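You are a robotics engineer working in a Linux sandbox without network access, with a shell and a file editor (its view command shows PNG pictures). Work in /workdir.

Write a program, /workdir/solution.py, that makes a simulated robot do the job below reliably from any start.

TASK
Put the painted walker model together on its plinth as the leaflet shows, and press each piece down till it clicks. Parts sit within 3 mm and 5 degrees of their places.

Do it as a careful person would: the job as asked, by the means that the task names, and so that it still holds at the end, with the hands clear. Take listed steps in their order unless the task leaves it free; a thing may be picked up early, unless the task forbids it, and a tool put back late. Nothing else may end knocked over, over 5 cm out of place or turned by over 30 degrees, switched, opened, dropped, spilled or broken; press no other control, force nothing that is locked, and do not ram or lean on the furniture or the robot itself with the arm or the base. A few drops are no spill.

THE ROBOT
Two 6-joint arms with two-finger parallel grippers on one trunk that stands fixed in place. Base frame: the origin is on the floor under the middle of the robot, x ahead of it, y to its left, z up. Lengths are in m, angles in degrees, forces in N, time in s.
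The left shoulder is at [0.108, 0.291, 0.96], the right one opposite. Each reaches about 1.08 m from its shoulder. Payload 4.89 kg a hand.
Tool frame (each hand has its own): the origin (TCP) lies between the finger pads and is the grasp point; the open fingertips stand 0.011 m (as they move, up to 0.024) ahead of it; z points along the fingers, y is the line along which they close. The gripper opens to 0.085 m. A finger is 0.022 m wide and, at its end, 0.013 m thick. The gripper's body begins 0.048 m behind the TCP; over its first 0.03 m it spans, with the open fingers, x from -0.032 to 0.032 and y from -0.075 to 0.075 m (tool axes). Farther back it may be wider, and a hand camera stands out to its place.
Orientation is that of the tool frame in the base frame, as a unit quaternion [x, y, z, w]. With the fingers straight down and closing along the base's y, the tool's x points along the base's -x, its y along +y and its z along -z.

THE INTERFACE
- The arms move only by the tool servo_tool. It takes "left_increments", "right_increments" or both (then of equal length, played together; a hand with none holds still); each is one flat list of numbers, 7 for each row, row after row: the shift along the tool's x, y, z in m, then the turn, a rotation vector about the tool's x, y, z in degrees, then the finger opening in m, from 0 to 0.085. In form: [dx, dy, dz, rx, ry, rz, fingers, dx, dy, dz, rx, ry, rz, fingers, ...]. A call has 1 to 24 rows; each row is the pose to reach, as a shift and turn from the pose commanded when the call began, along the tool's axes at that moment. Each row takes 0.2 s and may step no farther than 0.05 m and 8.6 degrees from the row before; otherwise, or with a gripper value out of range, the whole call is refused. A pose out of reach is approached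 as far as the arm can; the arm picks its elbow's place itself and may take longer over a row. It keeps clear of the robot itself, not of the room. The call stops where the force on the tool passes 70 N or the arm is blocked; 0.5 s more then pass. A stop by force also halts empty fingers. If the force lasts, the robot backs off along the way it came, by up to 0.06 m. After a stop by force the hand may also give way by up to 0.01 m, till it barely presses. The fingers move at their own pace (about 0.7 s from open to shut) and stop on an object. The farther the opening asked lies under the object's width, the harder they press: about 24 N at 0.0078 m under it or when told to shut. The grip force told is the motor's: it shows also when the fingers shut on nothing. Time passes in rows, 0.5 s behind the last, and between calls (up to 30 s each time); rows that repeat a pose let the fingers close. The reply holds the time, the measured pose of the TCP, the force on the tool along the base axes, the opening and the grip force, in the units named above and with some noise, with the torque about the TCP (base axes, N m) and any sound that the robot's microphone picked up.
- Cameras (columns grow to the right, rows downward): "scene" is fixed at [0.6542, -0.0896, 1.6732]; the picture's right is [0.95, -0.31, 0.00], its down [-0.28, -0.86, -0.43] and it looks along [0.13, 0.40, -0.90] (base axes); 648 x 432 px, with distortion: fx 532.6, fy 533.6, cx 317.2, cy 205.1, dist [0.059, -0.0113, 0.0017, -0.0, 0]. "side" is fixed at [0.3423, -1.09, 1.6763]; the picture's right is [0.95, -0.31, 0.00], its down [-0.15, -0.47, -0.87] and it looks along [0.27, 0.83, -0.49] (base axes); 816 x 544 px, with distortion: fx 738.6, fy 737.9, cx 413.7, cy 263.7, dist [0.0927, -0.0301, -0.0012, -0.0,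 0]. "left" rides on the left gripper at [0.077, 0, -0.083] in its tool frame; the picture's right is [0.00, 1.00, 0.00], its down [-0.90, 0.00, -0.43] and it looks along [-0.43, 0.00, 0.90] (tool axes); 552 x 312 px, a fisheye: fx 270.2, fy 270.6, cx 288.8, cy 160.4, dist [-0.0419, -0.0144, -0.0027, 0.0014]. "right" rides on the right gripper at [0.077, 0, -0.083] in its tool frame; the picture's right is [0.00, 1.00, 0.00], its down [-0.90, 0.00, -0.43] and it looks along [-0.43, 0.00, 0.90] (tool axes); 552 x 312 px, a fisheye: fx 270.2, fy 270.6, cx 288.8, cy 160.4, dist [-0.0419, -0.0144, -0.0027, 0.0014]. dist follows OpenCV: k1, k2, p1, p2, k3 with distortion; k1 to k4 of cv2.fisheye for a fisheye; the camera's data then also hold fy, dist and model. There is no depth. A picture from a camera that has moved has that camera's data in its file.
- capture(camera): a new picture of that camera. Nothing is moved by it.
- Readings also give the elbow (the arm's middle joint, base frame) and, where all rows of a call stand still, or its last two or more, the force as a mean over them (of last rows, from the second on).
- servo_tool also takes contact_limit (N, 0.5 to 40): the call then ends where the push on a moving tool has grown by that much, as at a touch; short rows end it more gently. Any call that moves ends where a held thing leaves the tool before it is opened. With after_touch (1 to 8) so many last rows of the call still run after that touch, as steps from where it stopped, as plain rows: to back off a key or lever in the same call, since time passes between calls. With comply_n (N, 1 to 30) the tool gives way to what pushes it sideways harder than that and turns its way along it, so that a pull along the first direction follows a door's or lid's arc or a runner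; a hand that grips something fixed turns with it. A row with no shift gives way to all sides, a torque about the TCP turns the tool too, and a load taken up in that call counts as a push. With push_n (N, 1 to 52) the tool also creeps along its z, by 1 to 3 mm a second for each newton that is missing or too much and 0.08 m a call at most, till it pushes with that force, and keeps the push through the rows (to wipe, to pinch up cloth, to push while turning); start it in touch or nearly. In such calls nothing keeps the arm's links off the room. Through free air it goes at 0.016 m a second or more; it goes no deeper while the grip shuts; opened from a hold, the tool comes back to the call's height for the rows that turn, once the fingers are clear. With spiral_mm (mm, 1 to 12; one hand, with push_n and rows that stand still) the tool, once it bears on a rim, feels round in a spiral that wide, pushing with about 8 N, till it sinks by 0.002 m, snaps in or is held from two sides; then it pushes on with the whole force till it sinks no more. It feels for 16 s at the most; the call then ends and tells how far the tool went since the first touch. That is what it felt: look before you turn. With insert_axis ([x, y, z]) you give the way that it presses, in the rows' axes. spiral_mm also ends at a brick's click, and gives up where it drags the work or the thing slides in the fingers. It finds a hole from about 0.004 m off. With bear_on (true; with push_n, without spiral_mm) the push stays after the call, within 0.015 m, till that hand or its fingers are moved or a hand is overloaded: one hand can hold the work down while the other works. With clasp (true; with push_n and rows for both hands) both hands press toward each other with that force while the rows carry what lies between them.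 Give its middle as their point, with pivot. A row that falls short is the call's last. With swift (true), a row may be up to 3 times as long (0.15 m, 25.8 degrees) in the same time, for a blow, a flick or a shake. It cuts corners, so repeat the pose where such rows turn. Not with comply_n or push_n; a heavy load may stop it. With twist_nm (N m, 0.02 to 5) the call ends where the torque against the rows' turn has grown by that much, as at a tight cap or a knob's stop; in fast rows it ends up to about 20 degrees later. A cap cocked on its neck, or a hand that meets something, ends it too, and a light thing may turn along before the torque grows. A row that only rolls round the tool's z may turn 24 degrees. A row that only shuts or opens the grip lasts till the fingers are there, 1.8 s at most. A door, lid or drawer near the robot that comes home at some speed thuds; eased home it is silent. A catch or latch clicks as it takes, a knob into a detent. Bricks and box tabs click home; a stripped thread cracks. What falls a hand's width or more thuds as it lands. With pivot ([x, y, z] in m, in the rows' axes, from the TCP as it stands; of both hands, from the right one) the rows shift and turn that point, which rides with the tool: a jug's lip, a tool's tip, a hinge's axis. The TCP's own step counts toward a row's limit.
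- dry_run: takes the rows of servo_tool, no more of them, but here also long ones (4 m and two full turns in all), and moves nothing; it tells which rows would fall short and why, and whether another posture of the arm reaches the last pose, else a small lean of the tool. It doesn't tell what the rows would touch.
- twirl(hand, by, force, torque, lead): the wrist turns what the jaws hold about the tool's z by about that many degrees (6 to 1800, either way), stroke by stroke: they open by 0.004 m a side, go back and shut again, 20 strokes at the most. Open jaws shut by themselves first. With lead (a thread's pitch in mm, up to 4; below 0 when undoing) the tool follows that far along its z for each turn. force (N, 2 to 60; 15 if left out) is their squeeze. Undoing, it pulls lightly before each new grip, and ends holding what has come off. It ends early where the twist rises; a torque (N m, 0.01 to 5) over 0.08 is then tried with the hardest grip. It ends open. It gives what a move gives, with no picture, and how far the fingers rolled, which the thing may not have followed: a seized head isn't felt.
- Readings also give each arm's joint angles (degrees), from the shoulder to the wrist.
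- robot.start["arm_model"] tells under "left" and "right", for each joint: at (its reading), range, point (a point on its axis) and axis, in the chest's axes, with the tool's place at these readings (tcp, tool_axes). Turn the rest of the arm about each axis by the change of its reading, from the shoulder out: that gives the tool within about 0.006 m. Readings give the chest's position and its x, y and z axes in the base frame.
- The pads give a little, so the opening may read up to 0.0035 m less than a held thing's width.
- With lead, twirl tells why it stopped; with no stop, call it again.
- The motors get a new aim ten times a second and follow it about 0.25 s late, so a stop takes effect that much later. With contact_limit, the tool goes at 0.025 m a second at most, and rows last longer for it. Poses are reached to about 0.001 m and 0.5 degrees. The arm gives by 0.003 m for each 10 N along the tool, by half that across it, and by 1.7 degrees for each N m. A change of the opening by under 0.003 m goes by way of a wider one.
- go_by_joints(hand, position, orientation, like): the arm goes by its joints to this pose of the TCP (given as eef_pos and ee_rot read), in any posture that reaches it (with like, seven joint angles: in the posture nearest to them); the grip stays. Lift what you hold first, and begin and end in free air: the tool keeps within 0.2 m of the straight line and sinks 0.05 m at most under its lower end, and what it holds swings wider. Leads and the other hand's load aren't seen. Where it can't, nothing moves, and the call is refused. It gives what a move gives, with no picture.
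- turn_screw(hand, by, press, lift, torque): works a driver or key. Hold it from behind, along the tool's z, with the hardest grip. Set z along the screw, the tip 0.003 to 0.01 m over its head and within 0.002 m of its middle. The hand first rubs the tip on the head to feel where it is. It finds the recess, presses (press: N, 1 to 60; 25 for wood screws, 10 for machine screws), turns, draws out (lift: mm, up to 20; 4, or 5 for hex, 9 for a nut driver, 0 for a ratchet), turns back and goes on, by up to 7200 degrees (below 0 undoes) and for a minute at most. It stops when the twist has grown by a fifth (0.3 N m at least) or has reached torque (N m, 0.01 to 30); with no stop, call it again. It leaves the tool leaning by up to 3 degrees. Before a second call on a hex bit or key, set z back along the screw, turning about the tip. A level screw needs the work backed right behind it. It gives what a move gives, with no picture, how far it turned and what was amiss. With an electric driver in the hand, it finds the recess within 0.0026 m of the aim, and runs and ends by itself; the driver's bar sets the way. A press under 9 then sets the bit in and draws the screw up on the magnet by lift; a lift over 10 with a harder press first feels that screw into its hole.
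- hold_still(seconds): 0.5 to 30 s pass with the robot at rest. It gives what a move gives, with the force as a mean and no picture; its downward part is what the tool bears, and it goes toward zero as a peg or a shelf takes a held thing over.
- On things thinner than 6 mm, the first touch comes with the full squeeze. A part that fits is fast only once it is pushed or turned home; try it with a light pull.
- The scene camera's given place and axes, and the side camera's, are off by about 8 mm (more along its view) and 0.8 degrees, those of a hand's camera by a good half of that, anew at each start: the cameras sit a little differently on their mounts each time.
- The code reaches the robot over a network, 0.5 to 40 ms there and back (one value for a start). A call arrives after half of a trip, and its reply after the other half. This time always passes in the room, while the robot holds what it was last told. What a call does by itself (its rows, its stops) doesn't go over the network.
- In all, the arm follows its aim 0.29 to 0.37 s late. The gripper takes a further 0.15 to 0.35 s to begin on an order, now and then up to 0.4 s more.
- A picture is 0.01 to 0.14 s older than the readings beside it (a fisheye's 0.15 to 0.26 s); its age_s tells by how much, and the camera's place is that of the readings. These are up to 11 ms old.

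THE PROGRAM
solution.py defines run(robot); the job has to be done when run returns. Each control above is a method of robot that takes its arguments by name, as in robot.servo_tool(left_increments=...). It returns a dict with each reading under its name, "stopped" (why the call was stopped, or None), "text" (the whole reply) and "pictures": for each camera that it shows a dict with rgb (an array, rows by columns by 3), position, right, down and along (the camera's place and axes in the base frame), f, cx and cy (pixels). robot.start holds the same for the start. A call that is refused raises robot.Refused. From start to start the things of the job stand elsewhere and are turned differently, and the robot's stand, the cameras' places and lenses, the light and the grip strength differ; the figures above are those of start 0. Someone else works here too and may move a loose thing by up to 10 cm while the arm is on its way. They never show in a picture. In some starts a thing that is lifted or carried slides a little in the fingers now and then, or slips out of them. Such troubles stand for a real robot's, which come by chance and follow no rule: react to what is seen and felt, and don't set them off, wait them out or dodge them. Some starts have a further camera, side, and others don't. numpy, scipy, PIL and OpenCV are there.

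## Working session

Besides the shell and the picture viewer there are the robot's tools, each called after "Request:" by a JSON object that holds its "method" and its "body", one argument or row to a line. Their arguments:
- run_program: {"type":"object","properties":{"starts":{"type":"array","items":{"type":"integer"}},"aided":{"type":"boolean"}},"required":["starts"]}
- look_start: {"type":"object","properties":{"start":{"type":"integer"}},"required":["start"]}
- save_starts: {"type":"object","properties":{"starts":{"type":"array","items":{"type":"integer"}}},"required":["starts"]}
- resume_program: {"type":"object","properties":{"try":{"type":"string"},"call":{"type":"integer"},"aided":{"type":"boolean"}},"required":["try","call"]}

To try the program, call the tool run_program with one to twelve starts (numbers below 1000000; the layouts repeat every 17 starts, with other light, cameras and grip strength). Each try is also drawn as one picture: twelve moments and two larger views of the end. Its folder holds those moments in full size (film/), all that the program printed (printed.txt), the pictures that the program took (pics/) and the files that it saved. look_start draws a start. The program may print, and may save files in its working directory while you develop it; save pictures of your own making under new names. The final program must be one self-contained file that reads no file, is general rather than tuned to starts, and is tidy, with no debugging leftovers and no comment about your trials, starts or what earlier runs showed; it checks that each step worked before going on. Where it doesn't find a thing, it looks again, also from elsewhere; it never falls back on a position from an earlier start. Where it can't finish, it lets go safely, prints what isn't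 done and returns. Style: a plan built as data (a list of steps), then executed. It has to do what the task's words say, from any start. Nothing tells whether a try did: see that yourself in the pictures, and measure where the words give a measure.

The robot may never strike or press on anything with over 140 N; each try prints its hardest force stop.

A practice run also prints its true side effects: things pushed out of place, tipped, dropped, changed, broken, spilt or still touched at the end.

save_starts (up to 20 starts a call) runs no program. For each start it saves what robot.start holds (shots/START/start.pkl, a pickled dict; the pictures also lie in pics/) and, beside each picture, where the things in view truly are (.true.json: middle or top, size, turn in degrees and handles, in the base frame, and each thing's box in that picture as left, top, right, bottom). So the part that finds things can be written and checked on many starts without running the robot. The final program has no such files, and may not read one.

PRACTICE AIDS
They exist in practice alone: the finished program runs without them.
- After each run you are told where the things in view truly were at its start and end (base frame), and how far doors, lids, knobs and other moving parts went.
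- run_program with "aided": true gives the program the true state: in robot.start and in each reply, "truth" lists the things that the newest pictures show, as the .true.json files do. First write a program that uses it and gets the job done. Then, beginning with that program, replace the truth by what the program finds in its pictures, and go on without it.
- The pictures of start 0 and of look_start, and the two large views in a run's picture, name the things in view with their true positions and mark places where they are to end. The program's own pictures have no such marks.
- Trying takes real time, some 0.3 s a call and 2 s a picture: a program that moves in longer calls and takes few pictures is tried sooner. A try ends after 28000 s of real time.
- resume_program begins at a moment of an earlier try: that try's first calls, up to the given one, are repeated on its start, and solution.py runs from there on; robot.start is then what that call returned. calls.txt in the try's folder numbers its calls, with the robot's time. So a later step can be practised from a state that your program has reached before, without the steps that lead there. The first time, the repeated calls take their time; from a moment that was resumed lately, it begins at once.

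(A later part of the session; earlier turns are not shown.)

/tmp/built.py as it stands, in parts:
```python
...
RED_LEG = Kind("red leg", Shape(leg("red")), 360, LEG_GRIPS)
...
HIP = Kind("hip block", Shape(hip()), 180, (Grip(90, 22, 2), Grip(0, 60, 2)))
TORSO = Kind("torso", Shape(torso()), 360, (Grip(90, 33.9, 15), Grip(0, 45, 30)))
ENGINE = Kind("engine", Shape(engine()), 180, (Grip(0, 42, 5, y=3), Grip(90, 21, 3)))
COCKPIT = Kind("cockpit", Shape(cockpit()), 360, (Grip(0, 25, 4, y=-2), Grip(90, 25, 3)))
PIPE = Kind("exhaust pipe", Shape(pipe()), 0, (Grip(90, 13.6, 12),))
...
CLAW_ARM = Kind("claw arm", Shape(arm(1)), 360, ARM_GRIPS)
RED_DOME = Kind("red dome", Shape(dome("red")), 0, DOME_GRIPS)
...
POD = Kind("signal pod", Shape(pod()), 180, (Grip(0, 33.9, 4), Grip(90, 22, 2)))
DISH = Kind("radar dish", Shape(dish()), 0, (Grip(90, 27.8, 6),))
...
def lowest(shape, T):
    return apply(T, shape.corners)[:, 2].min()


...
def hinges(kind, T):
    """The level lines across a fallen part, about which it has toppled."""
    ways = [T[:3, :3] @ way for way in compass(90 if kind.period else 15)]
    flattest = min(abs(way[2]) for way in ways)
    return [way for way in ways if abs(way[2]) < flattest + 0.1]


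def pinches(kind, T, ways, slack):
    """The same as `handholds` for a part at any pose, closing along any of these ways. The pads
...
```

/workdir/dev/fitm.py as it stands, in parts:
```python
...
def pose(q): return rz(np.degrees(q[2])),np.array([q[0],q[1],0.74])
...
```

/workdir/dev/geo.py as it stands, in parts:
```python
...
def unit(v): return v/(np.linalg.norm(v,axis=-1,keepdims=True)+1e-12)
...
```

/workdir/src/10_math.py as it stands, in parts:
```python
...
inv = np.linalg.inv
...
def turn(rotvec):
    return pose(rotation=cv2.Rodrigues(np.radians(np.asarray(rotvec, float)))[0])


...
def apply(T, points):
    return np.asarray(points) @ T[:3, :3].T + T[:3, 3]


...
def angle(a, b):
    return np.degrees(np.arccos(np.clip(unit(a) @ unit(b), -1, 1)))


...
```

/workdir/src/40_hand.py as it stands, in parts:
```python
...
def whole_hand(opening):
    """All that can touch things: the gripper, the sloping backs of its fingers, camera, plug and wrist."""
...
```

```bash
cd /workdir/dev; export OMP_NUM_THREADS=1 OPENBLAS_NUM_THREADS=1; timeout 100 python3 ev.py 016_start8 plan,dropped,slipped,found,missed,fitted,setdown,bump,blocked | cut -c1-190 | tail -30; echo; timeout 100 python3 ev.py 016_start5 plan,dropped,slipped,found,missed,fitted,setdown,bump,blocked | cut -c1-190| tail -14; echo; timeout 100 python3 ev.py 016_start1 plan,dropped,slipped,found,missed,fitted,setdown,bump,blocked | cut -c1-190| tail -14
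```

```text
472 fitted exhaust pipe [0.4 -0.0 -0.3 |-0.1 0.1 0.0] r 0.40
472 plan name=drill arm fitting=True tilt=0.0 left=0.1 at=(869.7 418.0 740.8) to=(728.0 218.4 821.3) cost=5.2
479 dropped row=14
479 slipped tool=(775.9 290.3 949.6) sounds=heard: thud
490 found drill arm 0.60 at (848.2 325.5 740.2) tilt 65 ['0.30@3', '0.28@53', '0.26@26']
490 plan name=drill arm fitting=False tilt=65.0 left=0.0 at=(848.2 325.5 740.2) to=(887.2 217.5 740.6) cost=4.0
502 setdown tool=(860.5 217.3 763.8) leave=(860.9 217.6 763.4) force=(0.3 0.7 1.0)
506 plan name=drill arm fitting=True tilt=0.0 left=0.1 at=(887.2 217.5 740.6) to=(728.0 218.4 821.3) cost=5.4
522 fitted drill arm [0.0 0.5 0.5 |0.5 -0.4 0.4] r 0.60
522 plan name=claw arm fitting=False tilt=0.0 left=0.0 at=(931.2 1.6 740.8) to=(885.4 196.1 740.6) cost=4.7
534 setdown tool=(882.5 191.3 804.1) leave=(882.3 190.8 804.1) force=(0.8 -0.3 -0.9)
538 plan name=claw arm fitting=True tilt=0.0 left=0.1 at=(885.4 196.1 740.6) to=(722.1 131.5 821.3) cost=5.5
558 fitted claw arm [-0.0 0.6 0.4 |0.8 0.1 -0.1] r 0.61
558 plan name=red dome fitting=True tilt=0.0 left=0.1 at=(650.1 340.4 740.8) to=(727.7 218.5 873.3) cost=3.3
565 dropped row=9
565 slipped tool=(689.2 281.1 903.4) sounds=heard: thud
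584 found red dome 0.77 at (676.5 298.5 740.8) tilt 0 ['0.73@5', '0.73@6', '0.73@5']
584 plan name=red dome fitting=True tilt=0.0 left=0.1 at=(676.5 298.5 740.8) to=(727.7 218.5 873.3) cost=2.7
602 fitted red dome [0.3 0.2 0.0 |0.0 0.0 -0.2] r 0.70
602 plan name=yellow dome fitting=True tilt=0.0 left=0.1 at=(652.8 -24.1 740.8) to=(722.4 130.7 873.3) cost=4.1
608 dropped row=5
608 slipped tool=(669.4 15.8 895.3) sounds=heard: thud
626 found yellow dome 0.57 at (650.6 -12.5 740.8) tilt 0 ['0.55@4', '0.55@6', '0.55@4']
626 plan name=yellow dome fitting=True tilt=0.0 left=0.1 at=(650.6 -12.5 740.8) to=(722.4 130.7 873.3) cost=5.1
644 fitted yellow dome [-0.1 -0.1 0.3 |-0.1 -0.0 0.1] r 0.56
644 plan name=signal pod fitting=True tilt=0.0 left=0.1 at=(843.1 100.5 740.8) to=(725.2 174.4 877.4) cost=4.3
652 dropped row=16
652 slipped tool=(724.4 174.5 962.6) sounds=
677 found signal pod 0.26 at (643.3 216.9 740.8) tilt 0 ['0.29@26', '0.28@17', '0.27@28']
710 found signal pod 0.30 at (642.6 225.9 763.9) tilt 172 ['0.28@395', '0.27@402', '0.26@559']

761 dropped row=12
761 slipped tool=(814.7 345.5 918.2) sounds=heard: thud
780 found red dome 0.74 at (838.8 352.3 740.9) tilt 0 ['0.71@6', '0.70@5', '0.70@6']
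780 plan name=red dome fitting=True tilt=0.0 left=0.1 at=(838.8 352.3 740.9) to=(761.9 319.0 873.4) cost=2.5
799 fitted red dome [0.1 -0.0 0.2 |-0.1 -0.0 0.0] r 0.75
799 plan name=yellow dome fitting=True tilt=0.0 left=0.1 at=(879.1 56.0 740.9) to=(761.2 230.5 873.4) cost=4.6
822 found yellow dome 0.76 at (879.7 51.9 740.9) tilt 0 ['0.69@7', '0.69@8', '0.69@8']
822 plan name=yellow dome fitting=True tilt=0.0 left=0.1 at=(879.7 51.9 740.9) to=(761.2 230.5 873.4) cost=4.9
841 fitted yellow dome [-0.1 0.0 0.2 |-0.1 0.0 0.0] r 0.78
841 plan name=signal pod fitting=True tilt=0.0 left=0.1 at=(730.5 91.2 740.9) to=(761.9 274.6 877.5) cost=8.0
848 dropped row=11
848 slipped tool=(754.6 239.8 963.4) sounds=heard: thud
876 found signal pod 0.24 at (686.4 283.1 740.9) tilt 0 ['0.25@24', '0.24@55', '0.24@0']
912 found signal pod 0.26 at (1083.1 183.4 757.7) tilt 168 ['0.25@126', '0.24@8', '0.21@195']

277 fitted engine [-0.0 0.2 0.3 |0.0 0.1 0.5] r 0.90
277 plan name=cockpit fitting=True tilt=0.0 left=0.0 at=(833.6 504.7 741.0) to=(699.8 294.7 845.5) cost=3.7
296 fitted cockpit [-0.1 -0.9 0.8 |-0.5 -0.1 -0.3] r 0.40
296 plan name=exhaust pipe fitting=True tilt=0.0 left=0.0 at=(807.0 385.7 741.0) to=(759.0 305.1 871.3) cost=0.4
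316 fitted exhaust pipe [-0.1 0.2 0.2 |-0.2 0.2 -0.0] r 0.57
316 plan name=exhaust pipe fitting=True tilt=0.0 left=0.0 at=(709.2 110.2 741.0) to=(758.1 281.0 871.3) cost=1.3
323 dropped row=10
323 slipped tool=(728.5 177.5 972.3) sounds=heard: thud, thud
350 found exhaust pipe 0.20 at (653.4 320.1 738.0) tilt 90 ['0.16@304', '0.16@304', '0.15@304']
378 found exhaust pipe 0.39 at (610.0 683.1 739.9) tilt 90 ['0.37@5', '0.33@34', '0.23@55']
378 plan name=exhaust pipe fitting=False tilt=90.2 left=0.0 at=(610.0 683.1 739.9) to=(814.2 466.5 741.0) cost=5.9
382 missed tool=(577.0 677.2 763.8) take=(580.4 679.8 759.5) force=(-1.7 0.5 3.4)
407 found exhaust pipe 0.31 at (497.0 684.2 740.5) tilt 93 ['0.27@24', '0.27@117', '0.24@34']
437 found exhaust pipe 0.27 at (725.5 10.8 773.0) tilt 168 ['0.26@4', '0.25@32', '0.25@27']
```

```bash
cd /workdir/dev; export OMP_NUM_THREADS=1 OPENBLAS_NUM_THREADS=1; timeout 100 python3 ev.py 016_start58 plan,dropped,slipped,found,missed,fitted,setdown,bump,blocked,closed | cut -c1-170 | awk '/red dome/{f=1} f' | head -70
```

```text
50 found red dome 0.77 at (823.3 38.4 741.0) tilt 0 ['0.50@262', '0.47@266', '0.42@271']
50 found engine 0.77 at (756.9 45.6 741.0) tilt 0 ['0.43@287', '0.42@273', '0.42@253']
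50 found yellow dome 0.74 at (878.5 -9.4 741.0) tilt 0 ['0.39@166']
50 found hip block 0.68 at (807.8 310.7 741.0) tilt 0 ['0.36@0', '0.32@110', '0.31@1']
50 found cockpit 0.65 at (941.5 384.2 741.0) tilt 0 ['0.65@0', '0.52@0', '0.49@0']
50 found torso 0.59 at (1007.2 173.2 741.0) tilt 0 ['0.46@0', '0.21@9', '0.14@125']
50 found claw arm 0.58 at (1006.1 65.4 741.0) tilt 0 ['0.40@238', '0.35@243', '0.31@238']
50 found drill arm 0.57 at (948.1 295.5 741.0) tilt 0 ['0.31@248', '0.22@237', '0.18@15']
50 found radar dish 0.56 at (786.3 390.0 741.0) tilt 0 ['0.43@87', '0.35@192', '0.32@73']
50 found red leg 0.49 at (894.8 430.3 741.0) tilt 0 ['0.37@0', '0.37@0', '0.29@665']
50 found signal pod 0.47 at (744.2 -23.1 741.0) tilt 0 ['0.32@214', '0.27@262', '0.26@352']
50 found exhaust pipe 0.47 at (794.6 -42.2 741.0) tilt 0 ['0.44@69', '0.17@574', '0.16@622']
50 found yellow leg 0.45 at (1056.7 -20.9 741.0) tilt 0 ['0.32@1', '0.31@479', '0.29@425']
50 found exhaust pipe 0.44 at (861.9 -55.6 741.0) tilt 0 ['0.44@0', '0.17@603', '0.16@652']
50 plan name=yellow leg fitting=False tilt=0.0 left=0.0 at=(1056.7 -20.9 741.0) to=(924.7 159.3 741.0) cost=20.6
59 closed w 18.1/18.0 [-0.5 -0.8 -0.1 |0.2 0.2 -0.0] F(0.8 -0.6 -0.2)
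61 dropped row=12
61 slipped tool=(917.5 145.8 911.9) sounds=heard: thud
78 found yellow leg 0.61 at (878.1 69.5 753.5) tilt 96 ['0.47@3', '0.31@2', '0.28@19']
78 plan name=yellow leg fitting=False tilt=96.1 left=32.1 at=(878.1 69.5 753.5) to=(881.6 337.3 747.3) cost=22.2
83 closed w 35.0/38.4 [-0.2 0.3 -0.1 |-0.0 0.1 0.2] F(0.5 -1.2 -0.6)
88 setdown tool=(876.6 339.2 766.2) leave=(876.3 339.5 766.2) force=(-0.2 0.2 0.6)
105 found yellow leg 0.59 at (891.3 320.2 753.2) tilt 96 ['0.45@1', '0.36@2', '0.29@8']
105 plan name=yellow leg fitting=False tilt=95.8 left=43.8 at=(891.3 320.2 753.2) to=(881.7 292.3 749.0) cost=27.9
110 closed w 35.3/38.4 [0.3 -0.1 -0.4 |0.2 -0.1 -0.2] F(0.5 -0.3 0.5)
115 setdown tool=(877.2 293.4 766.0) leave=(877.9 293.2 766.4) force=(-0.3 0.0 0.4)
134 found yellow leg 0.60 at (888.9 279.2 753.2) tilt 96 ['0.48@1', '0.36@3', '0.31@13']
134 plan name=claw arm fitting=False tilt=0.0 left=0.0 at=(1006.1 65.4 741.0) to=(876.5 355.9 741.0) cost=3.7
139 closed w 20.2/19.8 [0.6 0.5 -0.2 |0.4 -0.4 -0.0] F(0.1 0.0 1.4)
141 dropped row=6
141 slipped tool=(943.6 193.6 923.8) sounds=heard: thud
153 found claw arm 0.62 at (1000.5 102.5 761.3) tilt 94 ['0.30@2', '0.29@53', '0.25@54']
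153 plan name=red leg fitting=True tilt=0.0 left=0.0 at=(894.8 430.3 741.0) to=(812.0 194.6 763.2) cost=0.5
158 closed w 18.0/18.0 [-0.1 0.1 -0.1 |-0.1 0.1 0.1] F(0.1 -0.2 0.4)
160 dropped row=10
160 slipped tool=(830.7 249.3 851.6) sounds=
172 found red leg 0.51 at (848.0 341.7 741.0) tilt 0 ['0.37@0', '0.29@1', '0.25@1']
172 plan name=red leg fitting=True tilt=0.0 left=0.0 at=(848.0 341.7 741.0) to=(811.9 194.6 763.2) cost=0.3
177 closed w 18.0/18.0 [-0.3 0.4 -0.3 |-0.0 -0.1 0.0] F(0.1 0.0 0.8)
189 fitted red leg [0.0 0.2 0.8 |-0.0 -0.1 0.5] r 0.56
189 plan name=drill arm fitting=False tilt=0.0 left=0.0 at=(948.1 295.5 741.0) to=(877.4 357.5 741.0) cost=0.0
194 closed w 20.0/19.8 [-0.1 -0.3 -0.4 |0.0 0.2 0.2] F(-0.4 0.1 -0.2)
199 setdown tool=(877.9 357.4 801.3) leave=(877.7 357.3 801.5) force=(1.3 -0.3 0.2)
203 plan name=drill arm fitting=False tilt=0.0 left=0.0 at=(877.4 357.5 741.0) to=(877.4 357.5 741.0) cost=0.0
207 closed w 19.9/19.8 [-0.7 0.0 -0.3 |0.1 -0.0 0.3] F(-0.2 0.5 -0.2)
212 setdown tool=(878.2 357.6 801.1) leave=(878.1 357.5 801.1) force=(1.2 0.0 1.2)
216 plan name=drill arm fitting=False tilt=0.0 left=0.0 at=(877.4 357.5 741.0) to=(877.4 357.5 741.0) cost=0.0
220 closed w 20.1/19.8 [-0.4 -0.1 0.7 |-0.2 0.2 -0.2] F(0.4 -0.2 0.1)
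225 setdown tool=(877.8 356.8 800.2) leave=(877.9 357.4 800.4) force=(0.4 0.4 1.1)
229 plan name=drill arm fitting=False tilt=0.0 left=0.0 at=(877.4 357.5 741.0) to=(877.4 357.5 741.0) cost=0.0
233 closed w 20.2/19.8 [0.3 -0.2 -0.7 |-0.1 -0.1 0.1] F(-0.4 0.1 -0.2)
238 setdown tool=(877.6 357.0 801.6) leave=(877.4 357.1 801.7) force=(-0.1 -0.2 0.7)
242 plan name=drill arm fitting=False tilt=0.0 left=0.0 at=(877.4 357.5 741.0) to=(877.4 357.5 741.0) cost=0.0
246 closed w 19.9/19.8 [0.5 0.6 -0.9 |-0.1 -0.1 0.1] F(0.7 0.0 0.4)
251 setdown tool=(877.1 357.6 801.9) leave=(876.8 357.3 802.1) force=(-0.4 0.2 0.9)
255 plan name=drill arm fitting=False tilt=0.0 left=0.0 at=(877.4 357.5 741.0) to=(877.4 357.5 741.0) cost=0.0
259 closed w 19.9/19.8 [-0.9 0.4 -0.5 |-0.0 -0.1 0.1] F(-0.1 -0.8 0.2)
264 setdown tool=(878.7 358.0 801.3) leave=(878.6 357.4 801.5) force=(0.1 -0.8 0.2)
268 plan name=drill arm fitting=False tilt=0.0 left=0.0 at=(877.4 357.5 741.0) to=(877.4 357.5 741.0) cost=0.0
273 closed w 20.1/19.8 [0.6 -0.7 0.3 |0.1 -0.2 -0.3] F(0.4 -0.2 -0.4)
278 setdown tool=(876.4 357.4 800.7) leave=(876.9 357.4 801.0) force=(0.4 0.2 0.9)
282 plan name=yellow leg fitting=False tilt=95.8 left=19.8 at=(888.9 279.2 753.2) to=(942.4 244.9 744.9) cost=23.7
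287 closed w 20.1/22.2 [-0.1 -0.0 -0.2 |-0.5 0.1 -0.2] F(-0.5 -0.1 0.2)
293 setdown tool=(940.2 248.7 788.0) leave=(940.2 248.4 788.4) force=(1.1 -0.1 0.4)
308 found yellow leg 0.53 at (943.5 245.3 741.0) tilt 0 ['0.39@0', '0.24@3', '0.23@1']
308 plan name=yellow leg fitting=True tilt=0.0 left=0.0 at=(943.5 245.3 741.0) to=(812.0 154.9 763.2) cost=2.8
314 closed w 19.3/20.0 [0.0 -0.1 -0.2 |-0.2 0.0 0.1] F(-1.0 0.0 0.7)
326 fitted yellow leg [-0.1 0.3 0.4 |-0.5 0.0 -0.2] r 0.40
326 plan name=torso fitting=False tilt=0.0 left=0.0 at=(1007.2 173.2 741.0) to=(936.3 245.2 741.0) cost=7.3
330 closed w 33.9/33.9 [0.0 -0.3 0.1 |-0.1 0.2 0.1] F(-0.9 0.6 0.1)
```

```bash
cd /workdir/dev; export OMP_NUM_THREADS=1 OPENBLAS_NUM_THREADS=1; timeout 100 python3 ev.py 016_start2 plan,dropped,slipped,found,missed,fitted,setdown,bump,blocked,closed | cut -c1-170 | tail -12; grep -h "found" <(for s in 0 1 11 13 2 5 58 8; do timeout 100 python3 ev.py 016_start$s plan,found | awk '/plan/{f=1} f' ; done) | awk '{print}' | cut -c1-120 | head -90
```

```text
511 plan name=yellow dome fitting=True tilt=0.0 left=0.1 at=(824.9 162.9 741.0) to=(709.8 233.4 873.5) cost=1.7
517 closed w 27.8/27.5 [0.5 -0.2 -0.3 |-0.2 -0.5 0.1] F(-0.1 -0.2 -0.3)
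519 dropped row=12
519 slipped tool=(728.7 217.7 921.3) sounds=heard: thud
545 found yellow dome 0.10 at (598.1 216.5 741.0) tilt 0 ['0.11@160', '0.11@158', '0.11@162']
565 found yellow dome 0.63 at (760.4 35.9 754.9) tilt 106 ['0.51@2', '0.50@5', '0.50@7']
565 plan name=yellow dome fitting=False tilt=106.1 left=0.0 at=(760.4 35.9 754.9) to=(791.5 123.4 742.3) cost=18.2
588 found yellow dome 0.46 at (760.6 36.1 755.3) tilt 106 ['0.44@2', '0.40@3', '0.37@11']
588 plan name=yellow dome fitting=False tilt=106.5 left=0.0 at=(760.6 36.1 755.3) to=(791.5 123.4 742.5) cost=19.0
593 missed tool=(743.8 -5.5 799.5) take=(761.0 11.6 767.9) force=(0.4 -0.5 0.0)
618 found yellow dome 0.29 at (756.7 31.3 755.0) tilt 114 ['0.16@78', '0.16@79', '0.16@79']
656 found yellow dome 0.19 at (756.5 24.0 740.8) tilt 0 ['0.19@700', '0.17@706', '0.17@724']
87 found yellow leg 0.49 at (645.4 -15.6 762.2) tilt 102 ['0.39@5', '0.28@11', '0.22@15']
226 found exhaust pipe 0.38 at (823.3 245.9 746.8) tilt 91 ['0.37@37', '0.19@149', '0.18@120']
256 found exhaust pipe 0.48 at (887.2 202.3 746.9) tilt 90 ['0.46@37', '0.32@23', '0.29@212']
280 found exhaust pipe 0.55 at (881.7 111.9 747.1) tilt 91 ['0.42@37', '0.28@189', '0.25@23']
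349 found drill arm 0.55 at (776.8 347.6 762.0) tilt 94 ['0.36@54', '0.34@53', '0.29@54']
375 found drill arm 0.66 at (881.4 367.2 759.3) tilt 93 ['0.39@14', '0.26@52', '0.26@61']
401 found drill arm 0.57 at (893.0 334.9 740.9) tilt 0 ['0.28@2', '0.25@28', '0.23@46']
503 found signal pod 0.58 at (860.7 324.2 740.9) tilt 0 ['0.56@14', '0.53@14', '0.53@14']
79 found red leg 0.62 at (733.1 397.5 753.1) tilt 96 ['0.50@5', '0.38@5', '0.35@17']
139 found yellow leg 0.62 at (848.3 305.4 753.3) tilt 96 ['0.49@0', '0.38@3', '0.35@11']
168 found yellow leg 0.65 at (772.7 441.5 753.6) tilt 96 ['0.51@0', '0.37@11', '0.36@4']
198 found yellow leg 0.53 at (822.1 439.4 741.0) tilt 0 ['0.40@0', '0.23@2', '0.23@22']
350 found exhaust pipe 0.20 at (653.4 320.1 738.0) tilt 90 ['0.16@304', '0.16@304', '0.15@304']
378 found exhaust pipe 0.39 at (610.0 683.1 739.9) tilt 90 ['0.37@5', '0.33@34', '0.23@55']
407 found exhaust pipe 0.31 at (497.0 684.2 740.5) tilt 93 ['0.27@24', '0.27@117', '0.24@34']
437 found exhaust pipe 0.27 at (725.5 10.8 773.0) tilt 168 ['0.26@4', '0.25@32', '0.25@27']
84 found yellow leg 0.57 at (712.5 89.5 753.6) tilt 96 ['0.45@0', '0.34@4', '0.32@3']
117 found yellow leg 0.54 at (760.9 480.6 752.9) tilt 96 ['0.44@0', '0.34@11', '0.31@2']
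154 found yellow leg 0.44 at (725.8 435.9 740.8) tilt 0 ['0.35@0', '0.25@0', '0.21@0']
256 found cockpit 0.29 at (618.4 96.3 766.8) tilt 135 ['0.28@12', '0.24@16', '0.22@97']
279 found cockpit 0.69 at (792.7 396.4 765.5) tilt 151 ['0.57@0', '0.43@644', '0.43@16']
301 found cockpit 0.61 at (792.5 396.5 766.2) tilt 151 ['0.53@0', '0.51@3', '0.46@16']
336 found cockpit 0.61 at (822.3 351.0 752.7) tilt 89 ['0.58@0', '0.57@1', '0.49@0']
358 found cockpit 0.60 at (822.6 350.9 752.4) tilt 89 ['0.54@1', '0.51@1', '0.49@1']
421 found exhaust pipe 0.18 at (609.7 251.3 753.0) tilt 93 ['0.16@177', '0.16@155', '0.16@154']
448 found exhaust pipe 0.44 at (928.6 221.3 746.5) tilt 90 ['0.40@37', '0.33@556', '0.31@552']
482 found exhaust pipe 0.57 at (879.8 178.3 778.3) tilt 180 ['0.57@0', '0.57@0', '0.56@0']
515 found exhaust pipe 0.46 at (864.6 144.1 746.7) tilt 90 ['0.39@37', '0.25@138', '0.21@126']
649 found yellow dome 0.65 at (743.4 357.0 740.8) tilt 0 ['0.61@8', '0.60@5', '0.59@5']
51 found red leg 0.48 at (879.2 -218.6 741.0) tilt 0 ['0.28@2', '0.27@18', '0.25@2']
74 found cockpit 0.64 at (980.3 -235.2 741.0) tilt 0 ['0.64@0', '0.56@0', '0.56@15']
112 found yellow leg 0.57 at (816.5 -385.6 762.2) tilt 103 ['0.43@6', '0.38@4', '0.31@14']
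152 found yellow dome 0.76 at (831.3 -420.4 741.0) tilt 0 ['0.72@7', '0.71@5', '0.70@5']
191 found yellow leg 0.56 at (917.9 -353.4 762.3) tilt 102 ['0.44@6', '0.38@8', '0.37@3']
217 found yellow leg 0.54 at (903.3 -331.5 741.0) tilt 0 ['0.30@6', '0.29@0', '0.27@0']
287 found torso 0.13 at (830.3 -206.6 741.0) tilt 0 ['0.12@128', '0.12@240', '0.10@219']
309 found torso 0.70 at (939.4 -454.5 740.9) tilt 0 ['0.57@0', '0.54@36', '0.41@33']
370 found cockpit 0.66 at (980.7 -235.1 741.0) tilt 0 ['0.66@0', '0.58@0', '0.53@0']
396 found cockpit 0.54 at (851.5 -382.2 752.8) tilt 90 ['0.50@1', '0.48@1', '0.42@13']
421 found cockpit 0.69 at (900.5 -326.7 741.0) tilt 0 ['0.55@0', '0.54@0', '0.50@0']
92 found yellow leg 0.63 at (737.9 153.5 754.5) tilt 97 ['0.49@0', '0.46@3', '0.37@8']
137 found yellow leg 0.60 at (729.4 150.1 753.5) tilt 96 ['0.47@1', '0.40@1', '0.35@11']
162 found yellow leg 0.49 at (723.4 153.7 741.0) tilt 0 ['0.29@6', '0.25@2', '0.23@0']
222 found torso 0.67 at (857.1 288.0 741.0) tilt 0 ['0.49@1', '0.32@44', '0.31@43']
268 found engine 0.79 at (910.0 357.1 741.0) tilt 0 ['0.80@24', '0.79@0', '0.54@26']
394 found claw arm 0.45 at (700.2 146.5 741.6) tilt 74 ['0.24@24', '0.21@210', '0.20@20']
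456 found red dome 0.68 at (718.2 390.3 755.1) tilt 123 ['0.64@1', '0.63@7', '0.63@3']
490 found red dome 0.78 at (786.2 409.2 741.0) tilt 0 ['0.72@5', '0.72@5', '0.72@6']
545 found yellow dome 0.10 at (598.1 216.5 741.0) tilt 0 ['0.11@160', '0.11@158', '0.11@162']
565 found yellow dome 0.63 at (760.4 35.9 754.9) tilt 106 ['0.51@2', '0.50@5', '0.50@7']
588 found yellow dome 0.46 at (760.6 36.1 755.3) tilt 106 ['0.44@2', '0.40@3', '0.37@11']
618 found yellow dome 0.29 at (756.7 31.3 755.0) tilt 114 ['0.16@78', '0.16@79', '0.16@79']
656 found yellow dome 0.19 at (756.5 24.0 740.8) tilt 0 ['0.19@700', '0.17@706', '0.17@724']
72 found engine 0.74 at (1020.8 205.3 740.9) tilt 0 ['0.71@25', '0.71@25', '0.45@26']
106 found red leg 0.55 at (857.9 347.7 756.0) tilt 98 ['0.34@14', '0.32@1', '0.32@1']
140 found engine 0.75 at (973.0 310.7 740.9) tilt 0 ['0.74@24', '0.74@24', '0.46@27']
168 found red leg 0.53 at (796.7 436.0 740.9) tilt 0 ['0.39@0', '0.26@1', '0.26@0']
233 found hip block 0.33 at (691.6 315.0 764.7) tilt 162 ['0.31@9', '0.30@15', '0.30@26']
253 found hip block 0.62 at (833.4 444.7 759.8) tilt 132 ['0.48@8', '0.46@19', '0.38@19']
272 found torso 0.64 at (911.3 360.0 740.9) tilt 0 ['0.49@0', '0.45@37', '0.35@42']
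299 found hip block 0.64 at (826.8 462.5 740.9) tilt 0 ['0.48@18', '0.47@19', '0.40@16']
445 found exhaust pipe 0.15 at (788.7 264.3 877.5) tilt 5 ['0.18@251', '0.16@214', '0.16@114']
471 found exhaust pipe 0.47 at (689.6 511.3 746.6) tilt 89 ['0.32@194', '0.30@494', '0.27@518']
557 found drill arm 0.15 at (785.6 353.0 750.0) tilt 93 ['0.14@115', '0.13@86', '0.13@113']
577 found drill arm 0.47 at (985.0 546.2 784.2) tilt 136 ['0.20@59', '0.19@347', '0.19@23']
603 found drill arm 0.57 at (875.3 569.6 759.4) tilt 92 ['0.28@53', '0.22@12', '0.21@43']
629 found drill arm 0.56 at (833.9 495.7 740.9) tilt 0 ['0.24@17', '0.23@14', '0.20@27']
675 found claw arm 0.32 at (904.3 86.9 742.1) tilt 68 ['0.22@21', '0.20@10', '0.20@269']
695 found claw arm 0.63 at (900.4 74.5 741.9) tilt 67 ['0.28@14', '0.26@29', '0.25@11']
720 found claw arm 0.62 at (914.8 134.7 740.9) tilt 66 ['0.31@20', '0.26@17', '0.25@24']
780 found red dome 0.74 at (838.8 352.3 740.9) tilt 0 ['0.71@6', '0.70@5', '0.70@6']
822 found yellow dome 0.76 at (879.7 51.9 740.9) tilt 0 ['0.69@7', '0.69@8', '0.69@8']
876 found signal pod 0.24 at (686.4 283.1 740.9) tilt 0 ['0.25@24', '0.24@55', '0.24@0']
912 found signal pod 0.26 at (1083.1 183.4 757.7) tilt 168 ['0.25@126', '0.24@8', '0.21@195']
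78 found yellow leg 0.61 at (878.1 69.5 753.5) tilt 96 ['0.47@3', '0.31@2', '0.28@19']
105 found yellow leg 0.59 at (891.3 320.2 753.2) tilt 96 ['0.45@1', '0.36@2', '0.29@8']
134 found yellow leg 0.60 at (888.9 279.2 753.2) tilt 96 ['0.48@1', '0.36@3', '0.31@13']
153 found claw arm 0.62 at (1000.5 102.5 761.3) tilt 94 ['0.30@2', '0.29@53', '0.25@54']
172 found red leg 0.51 at (848.0 341.7 741.0) tilt 0 ['0.37@0', '0.29@1', '0.25@1']
308 found yellow leg 0.53 at (943.5 245.3 741.0) tilt 0 ['0.39@0', '0.24@3', '0.23@1']
360 found claw arm 0.62 at (1014.5 109.1 758.2) tilt 93 ['0.29@21', '0.26@20', '0.24@22']
385 found claw arm 0.60 at (922.5 170.9 740.7) tilt 51 ['0.30@8', '0.26@22', '0.24@18']
461 found engine 0.76 at (761.9 47.9 741.0) tilt 0 ['0.76@24', '0.76@24', '0.53@24']
527 found exhaust pipe 0.45 at (865.2 265.4 746.6) tilt 90 ['0.39@37', '0.32@23', '0.20@48']
563 found exhaust pipe 0.58 at (816.4 304.6 741.0) tilt 0 ['0.59@37', '0.59@37', '0.59@37']
603 found exhaust pipe 0.44 at (861.5 -55.4 741.0) tilt 0 ['0.46@37', '0.46@37', '0.46@37']
641 found drill arm 0.63 at (799.6 367.0 758.3) tilt 92 ['0.36@14', '0.30@20', '0.29@55']
654 found radar dish 0.61 at (783.8 393.5 741.0) tilt 0 ['0.34@24', '0.34@23', '0.34@21']
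686 found drill arm 0.61 at (774.9 347.0 740.9) tilt 66 ['0.35@24', '0.29@14', '0.29@12']
759 found red dome 0.81 at (800.5 11.7 755.7) tilt 171 ['0.80@1', '0.80@1', '0.80@1']
```

```bash
cd /workdir/dev; export OMP_NUM_THREADS=1 OPENBLAS_NUM_THREADS=1; timeout 100 python3 ev.py 016_start58 plan,dropped,slipped,found,missed,fitted,bump,blocked,closed 735 1100 | cut -c1-150 | head -64
```

```text
740 fitted claw arm [-0.0 0.1 0.0 |0.2 0.2 0.3] r 0.63
740 plan name=red dome fitting=True tilt=0.0 left=0.1 at=(823.3 38.4 741.0) to=(810.2 218.0 873.5) cost=1.8
745 closed w 28.0/27.5 [0.4 -0.2 0.1 |0.1 -0.0 0.2] F(-0.8 0.3 0.5)
747 dropped row=5
747 slipped tool=(820.8 52.6 961.1) sounds=heard: thud
759 found red dome 0.81 at (800.5 11.7 755.7) tilt 171 ['0.80@1', '0.80@1', '0.80@1']
759 plan name=red dome fitting=False tilt=171.5 left=64.6 at=(800.5 11.7 755.7) to=(815.3 304.0 753.5) cost=44.0
764 closed w 28.1/27.5 [-0.2 0.4 0.3 |-0.3 0.2 -0.0] F(0.4 -0.9 -0.2)
795 found red dome 0.82 at (823.7 274.8 755.7) tilt 177 ['0.82@0', '0.82@0', '0.82@0']
795 plan name=red dome fitting=False tilt=177.0 left=73.4 at=(823.7 274.8 755.7) to=(830.3 303.9 755.5) cost=45.0
799 closed w 28.4/27.6 [-0.3 -0.7 -0.4 |0.1 -0.1 -0.0] F(0.0 0.2 0.2)
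828 found red dome 0.83 at (842.8 275.4 755.9) tilt 177 ['0.83@0', '0.82@0', '0.82@0']
828 plan name=red dome fitting=False tilt=176.8 left=74.5 at=(842.8 275.4 755.9) to=(830.3 303.9 755.5) cost=45.3
832 closed w 27.8/27.6 [-0.0 -0.3 0.5 |-0.1 0.1 -0.1] F(0.4 0.3 -0.9)
861 found red dome 0.83 at (844.6 275.9 755.6) tilt 177 ['0.83@0', '0.83@0', '0.83@0']
861 plan name=red dome fitting=False tilt=177.4 left=74.1 at=(844.6 275.9 755.6) to=(830.3 303.9 755.4) cost=45.1
865 closed w 27.4/27.4 [-0.0 -0.4 0.5 |0.3 0.1 0.2] F(-0.3 -0.2 0.3)
896 found red dome 0.79 at (836.7 276.3 755.8) tilt 178 ['0.79@0', '0.79@0', '0.79@0']
896 plan name=red dome fitting=False tilt=177.8 left=73.9 at=(836.7 276.3 755.8) to=(830.3 303.9 755.4) cost=44.8
900 closed w 28.0/27.6 [0.5 0.0 -0.3 |0.0 0.1 -0.2] F(-0.4 -0.4 0.5)
930 found red dome 0.85 at (846.5 279.4 755.8) tilt 177 ['0.84@0', '0.84@0', '0.84@0']
930 plan name=red dome fitting=False tilt=177.2 left=71.5 at=(846.5 279.4 755.8) to=(830.3 303.9 754.8) cost=43.1
934 closed w 27.5/27.6 [0.5 -0.1 0.6 |-0.1 -0.1 0.2] F(0.0 0.5 0.2)
964 found red dome 0.85 at (846.5 280.3 755.8) tilt 177 ['0.85@0', '0.85@0', '0.85@0']
964 plan name=red dome fitting=False tilt=177.2 left=71.1 at=(846.5 280.3 755.8) to=(830.3 303.9 754.6) cost=42.6
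968 closed w 28.0/27.6 [0.2 -0.0 -0.1 |0.0 0.4 0.1] F(-0.1 0.2 0.8)
991 found red dome 0.77 at (842.9 276.6 755.1) tilt 178 ['0.77@0', '0.77@0', '0.77@0']
991 plan name=red dome fitting=False tilt=178.4 left=73.4 at=(842.9 276.6 755.1) to=(830.3 303.9 755.3) cost=44.6
996 closed w 27.6/27.4 [0.2 0.5 0.4 |-0.1 0.1 0.0] F(-0.6 -0.3 -0.1)
1027 found red dome 0.79 at (836.6 276.7 755.8) tilt 177 ['0.79@0', '0.79@0', '0.79@0']
1027 plan name=red dome fitting=False tilt=176.6 left=73.4 at=(836.6 276.7 755.8) to=(830.3 303.9 755.6) cost=45.1
1031 closed w 28.4/27.5 [-0.5 -0.4 0.1 |-0.1 -0.2 0.0] F(0.6 -0.7 0.1)
1060 found red dome 0.82 at (837.5 277.4 755.5) tilt 178 ['0.82@0', '0.82@0', '0.82@0']
1060 plan name=red dome fitting=False tilt=177.5 left=73.5 at=(837.5 277.4 755.5) to=(830.3 303.9 755.5) cost=44.8
1064 closed w 27.5/27.6 [0.5 -0.1 0.0 |0.1 -0.2 0.1] F(-0.4 0.1 -0.5)
1087 found red dome 0.77 at (844.9 279.9 755.2) tilt 178 ['0.77@0', '0.77@0', '0.76@0']
1087 plan name=red dome fitting=False tilt=178.3 left=73.9 at=(844.9 279.9 755.2) to=(830.3 303.9 755.4) cost=44.9
1092 closed w 28.1/27.4 [-0.7 0.4 0.1 |0.0 0.1 0.0] F(-0.1 0.5 -0.2)
```

```bash
cd /workdir/dev; cp -r ../src src_016; cat edit.py lib.py; export OMP_NUM_THREADS=1 OPENBLAS_NUM_THREADS=1; cat > /tmp/t.py <<'E'
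from lib import *
for kind in (RED_DOME,DISH,POD,PIPE,COCKPIT,HIP,ENGINE,TORSO,RED_LEG,CLAW_ARM):
    print(kind.name,[round(angle(r.pose[:3,2],Z)) for r in kind.falls])
kind=RED_DOME
T=pose((800,0,741))@[r for r in kind.falls if angle(r.pose[:3,2],Z)>170][0].pose
seen=set()
for poses,w,c in pinches(kind,T,hinges(kind,T)[:1],4):
    hold=inv(poses[0])@T
    centred = pose(-kind.shape.middle * (1, 1, 0)); tool, hand = centred @ inv(hold), whole_hand(int(w))
    clear = np.where(hand.corners[:, 2] < -30, 7, 1.1); out=[]
    for most in (48,56,64,72,80,88):
        tilt = max(angle(tool[:3, 2], -Z) - most, 0)
        back = turn(tilt * unit(np.cross(tool[:3, 2], -Z)))
        part = lowest(kind.shape, back @ centred)
        fall = max(part - (apply(back @ tool, hand.corners)[:, 2] - clear).min(), 0)
        out.append((round(tilt),round(fall)))
    l=round(angle(poses[0][:3,2],-Z)*np.sign(poses[0][2,0]+1e-9))
    if abs(l)>40 and l not in seen: seen.add(l); print(l,round(c,1),out)
E
cp /tmp/t.py t_dome.py; timeout 200 python3 t_dome.py
```

```text
def sub(f,a,b,n=1):
    f='/workdir/src/'+f if '/' not in f else f
    s=open(f).read();assert s.count(a)>=1,(f,a[:80]);open(f,'w').write(s.replace(a,b) if n==0 else s.replace(a,b,n))
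import glob, pickle, os, sys, time, json
_src = ''.join(open(f).read() for f in sorted(glob.glob('/workdir/src/[0-9]*.py')))
import re
open('/tmp/built.py', 'w').write(_src.replace('#@ globals', 'globals'))
sys.path.insert(0, '/tmp')
from built import *
np.set_printoptions(precision=2, suppress=True, linewidth=200)
def load(folder):
    log = pickle.load(open(folder + '/log.pkl', 'rb'))
    files = sorted(glob.glob(folder + '/pics/*.png'), key=lambda f: int(os.path.basename(f).split('_')[0]))
    rest = [f for f in files if not os.path.basename(f).startswith('000_')]
    for name, kw, o in log:
        for cam, p in o.get('pictures', {}).items():
            f = f'{folder}/pics/000_{cam}.png' if name == 'start' else rest.pop(0)
            assert cam in f, (cam, f)
            p['file'] = f
    return log
def pic(p):
    if 'rgb' not in p: p['rgb'] = np.ascontiguousarray(cv2.imread(p['file'])[..., ::-1])
    return p
def tool_of(o, side): return pose(1000 * np.array(o[side + '_eef_pos']), Rotation.from_quat(o[side + '_ee_rot']).as_matrix())
def survey(st):
    log = load(f'/workdir/runs/{"008" if st < 12 else "009"}_start{st}')
    V = []; last = None
    for name, kw, o in log:
        if name == 'capture':
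            cam = kw['camera']; p = pic(o['pictures'][cam])
            if cam == 'scene': V.append(View(p)); continue
            M = inv(tool_of(log[0][2], cam)) @ camera_pose(log[0][2]['pictures'][cam])
            tool = pose(tool_of(last, cam)[:3, 3], (camera_pose(p) @ inv(M))[:3, :3])
            V.append(View(p, tool @ M, (gripper(85), tool)))
        else: last = o
    return log[0][2], V[0], V[1:]
NAMES = {'walker plinth': (plinth(), 0), 'red leg': (leg('red'), 3), 'yellow leg': (leg('yellow'), 3), 'hip block': (hip(), 0), 'green torso': (torso(), .3),
  'cream cockpit': (cockpit(), -.6), 'black engine': (engine(), 0), 'copper exhaust pipe': (pipe(), 0), 'drill arm': (arm(-1), 21.6), 'claw arm': (arm(1), 21.3),
  'red shoulder dome': (dome('red'), 0), 'yellow shoulder dome': (dome('yellow'), 0), 'white signal pod': (pod(), 0), 'radar dish': (dish(), 0)}
SH = {k: Shape(v[0]) for k, v in NAMES.items()}
def true_things(truth):
    return [(t['name'], pose(1000 * np.array(t['centre']) * [1, 1, 0] + 740 * Z) @ turn(t['yaw'] * Z) @ pose(NAMES[t['name']][1] * Y)) for t in truth if t['name'] in NAMES]
def draw(v, things, k=2, mask=False, col=(255, 0, 255)):
    im = cv2.resize(v.rgb[..., ::-1], None, fx=k, fy=k, interpolation=cv2.INTER_CUBIC)
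    if mask:
        m = cv2.resize(v.free, None, fx=k, fy=k, interpolation=cv2.INTER_NEAREST) == 0
        im[m] = im[m] * 0.7 + (60, 30, 0)
    for s, T in things:
        P = edges_in(v, s, T, [t for t in things if t[1] is not T])[0]
        for u in (v.project(P) + .5) * k - .5 if len(P) else []: cv2.circle(im, tuple((u * 8).round().astype(int)), 6, col, -1, cv2.LINE_AA, 3)
    return im
def sheet(ims, w, f='/workdir/v/a.png'):
    ims = list(ims)
    while len(ims) % w: ims.append(np.zeros_like(ims[0]))
    cv2.imwrite(f, np.vstack([np.hstack(ims[i:i + w]) for i in range(0, len(ims), w)]))
def views_of(folder):
    """{log index: View} for the hand pictures of a job run, with its calibration"""
    log = load(folder); E = pickle.load(open(folder + '/events.pkl', 'rb')); V = {}; last = log[0][2]
    cal = {d['side']: d for w, i, d in E if w == 'calibrated'}
    for i, (name, kw, o) in enumerate(log):
        if name == 'capture' and kw['camera'] in ('left', 'right'):
            cam = kw['camera']; V[i] = (o['pictures'][cam], cam, last)
        elif name != 'capture' and 'text' in o: last = o
    def get(i):
        p, cam, last = V[max(k for k in V if k <= i)]; pic(p)
        M = inv(tool_of(log[0][2], cam)) @ camera_pose(log[0][2]['pictures'][cam])
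        tool = pose(tool_of(last, cam)[:3, 3], (camera_pose(p) @ inv(M))[:3, :3])
        v = View(p, tool @ M, (gripper(int(np.clip(1000 * last[cam + '_grip_width'], 0, 85))), tool), cal[cam]['balance'] if cam in cal else 1)
        if cam in cal: v.remount(cal[cam]['correction'])
        v.tool = tool
        return v
    return log, E, get
red dome [180, 160, 116]
radar dish [69, 158, 180]
signal pod [67, 139, 90, 118, 152, 180, 90]
exhaust pipe [88, 180]
cockpit [89, 90, 90, 90, 142, 135, 135]
hip block [90, 132, 180, 154, 90]
engine [90, 180, 90, 132]
torso [125, 151, 151, 126, 180, 154, 154, 90, 90]
red leg [94, 94, 99, 106, 180]
claw arm [94, 66, 91, 137]
43 4.2 [(89, 2), (81, 22), (73, 42), (65, 61), (57, 80), (49, 97)]
-43 4.2 [(89, 1), (81, 2), (73, 3), (65, 19), (57, 36), (49, 58)]
50 4.5 [(82, 2), (74, 23), (66, 43), (58, 63), (50, 81), (42, 98)]
-50 4.5 [(82, 2), (74, 3), (66, 4), (58, 20), (50, 38), (42, 60)]
56 4.7 [(76, 3), (68, 24), (60, 44), (52, 64), (44, 83), (36, 100)]
-56 4.7 [(76, 3), (68, 4), (60, 5), (52, 22), (44, 39), (36, 61)]
```

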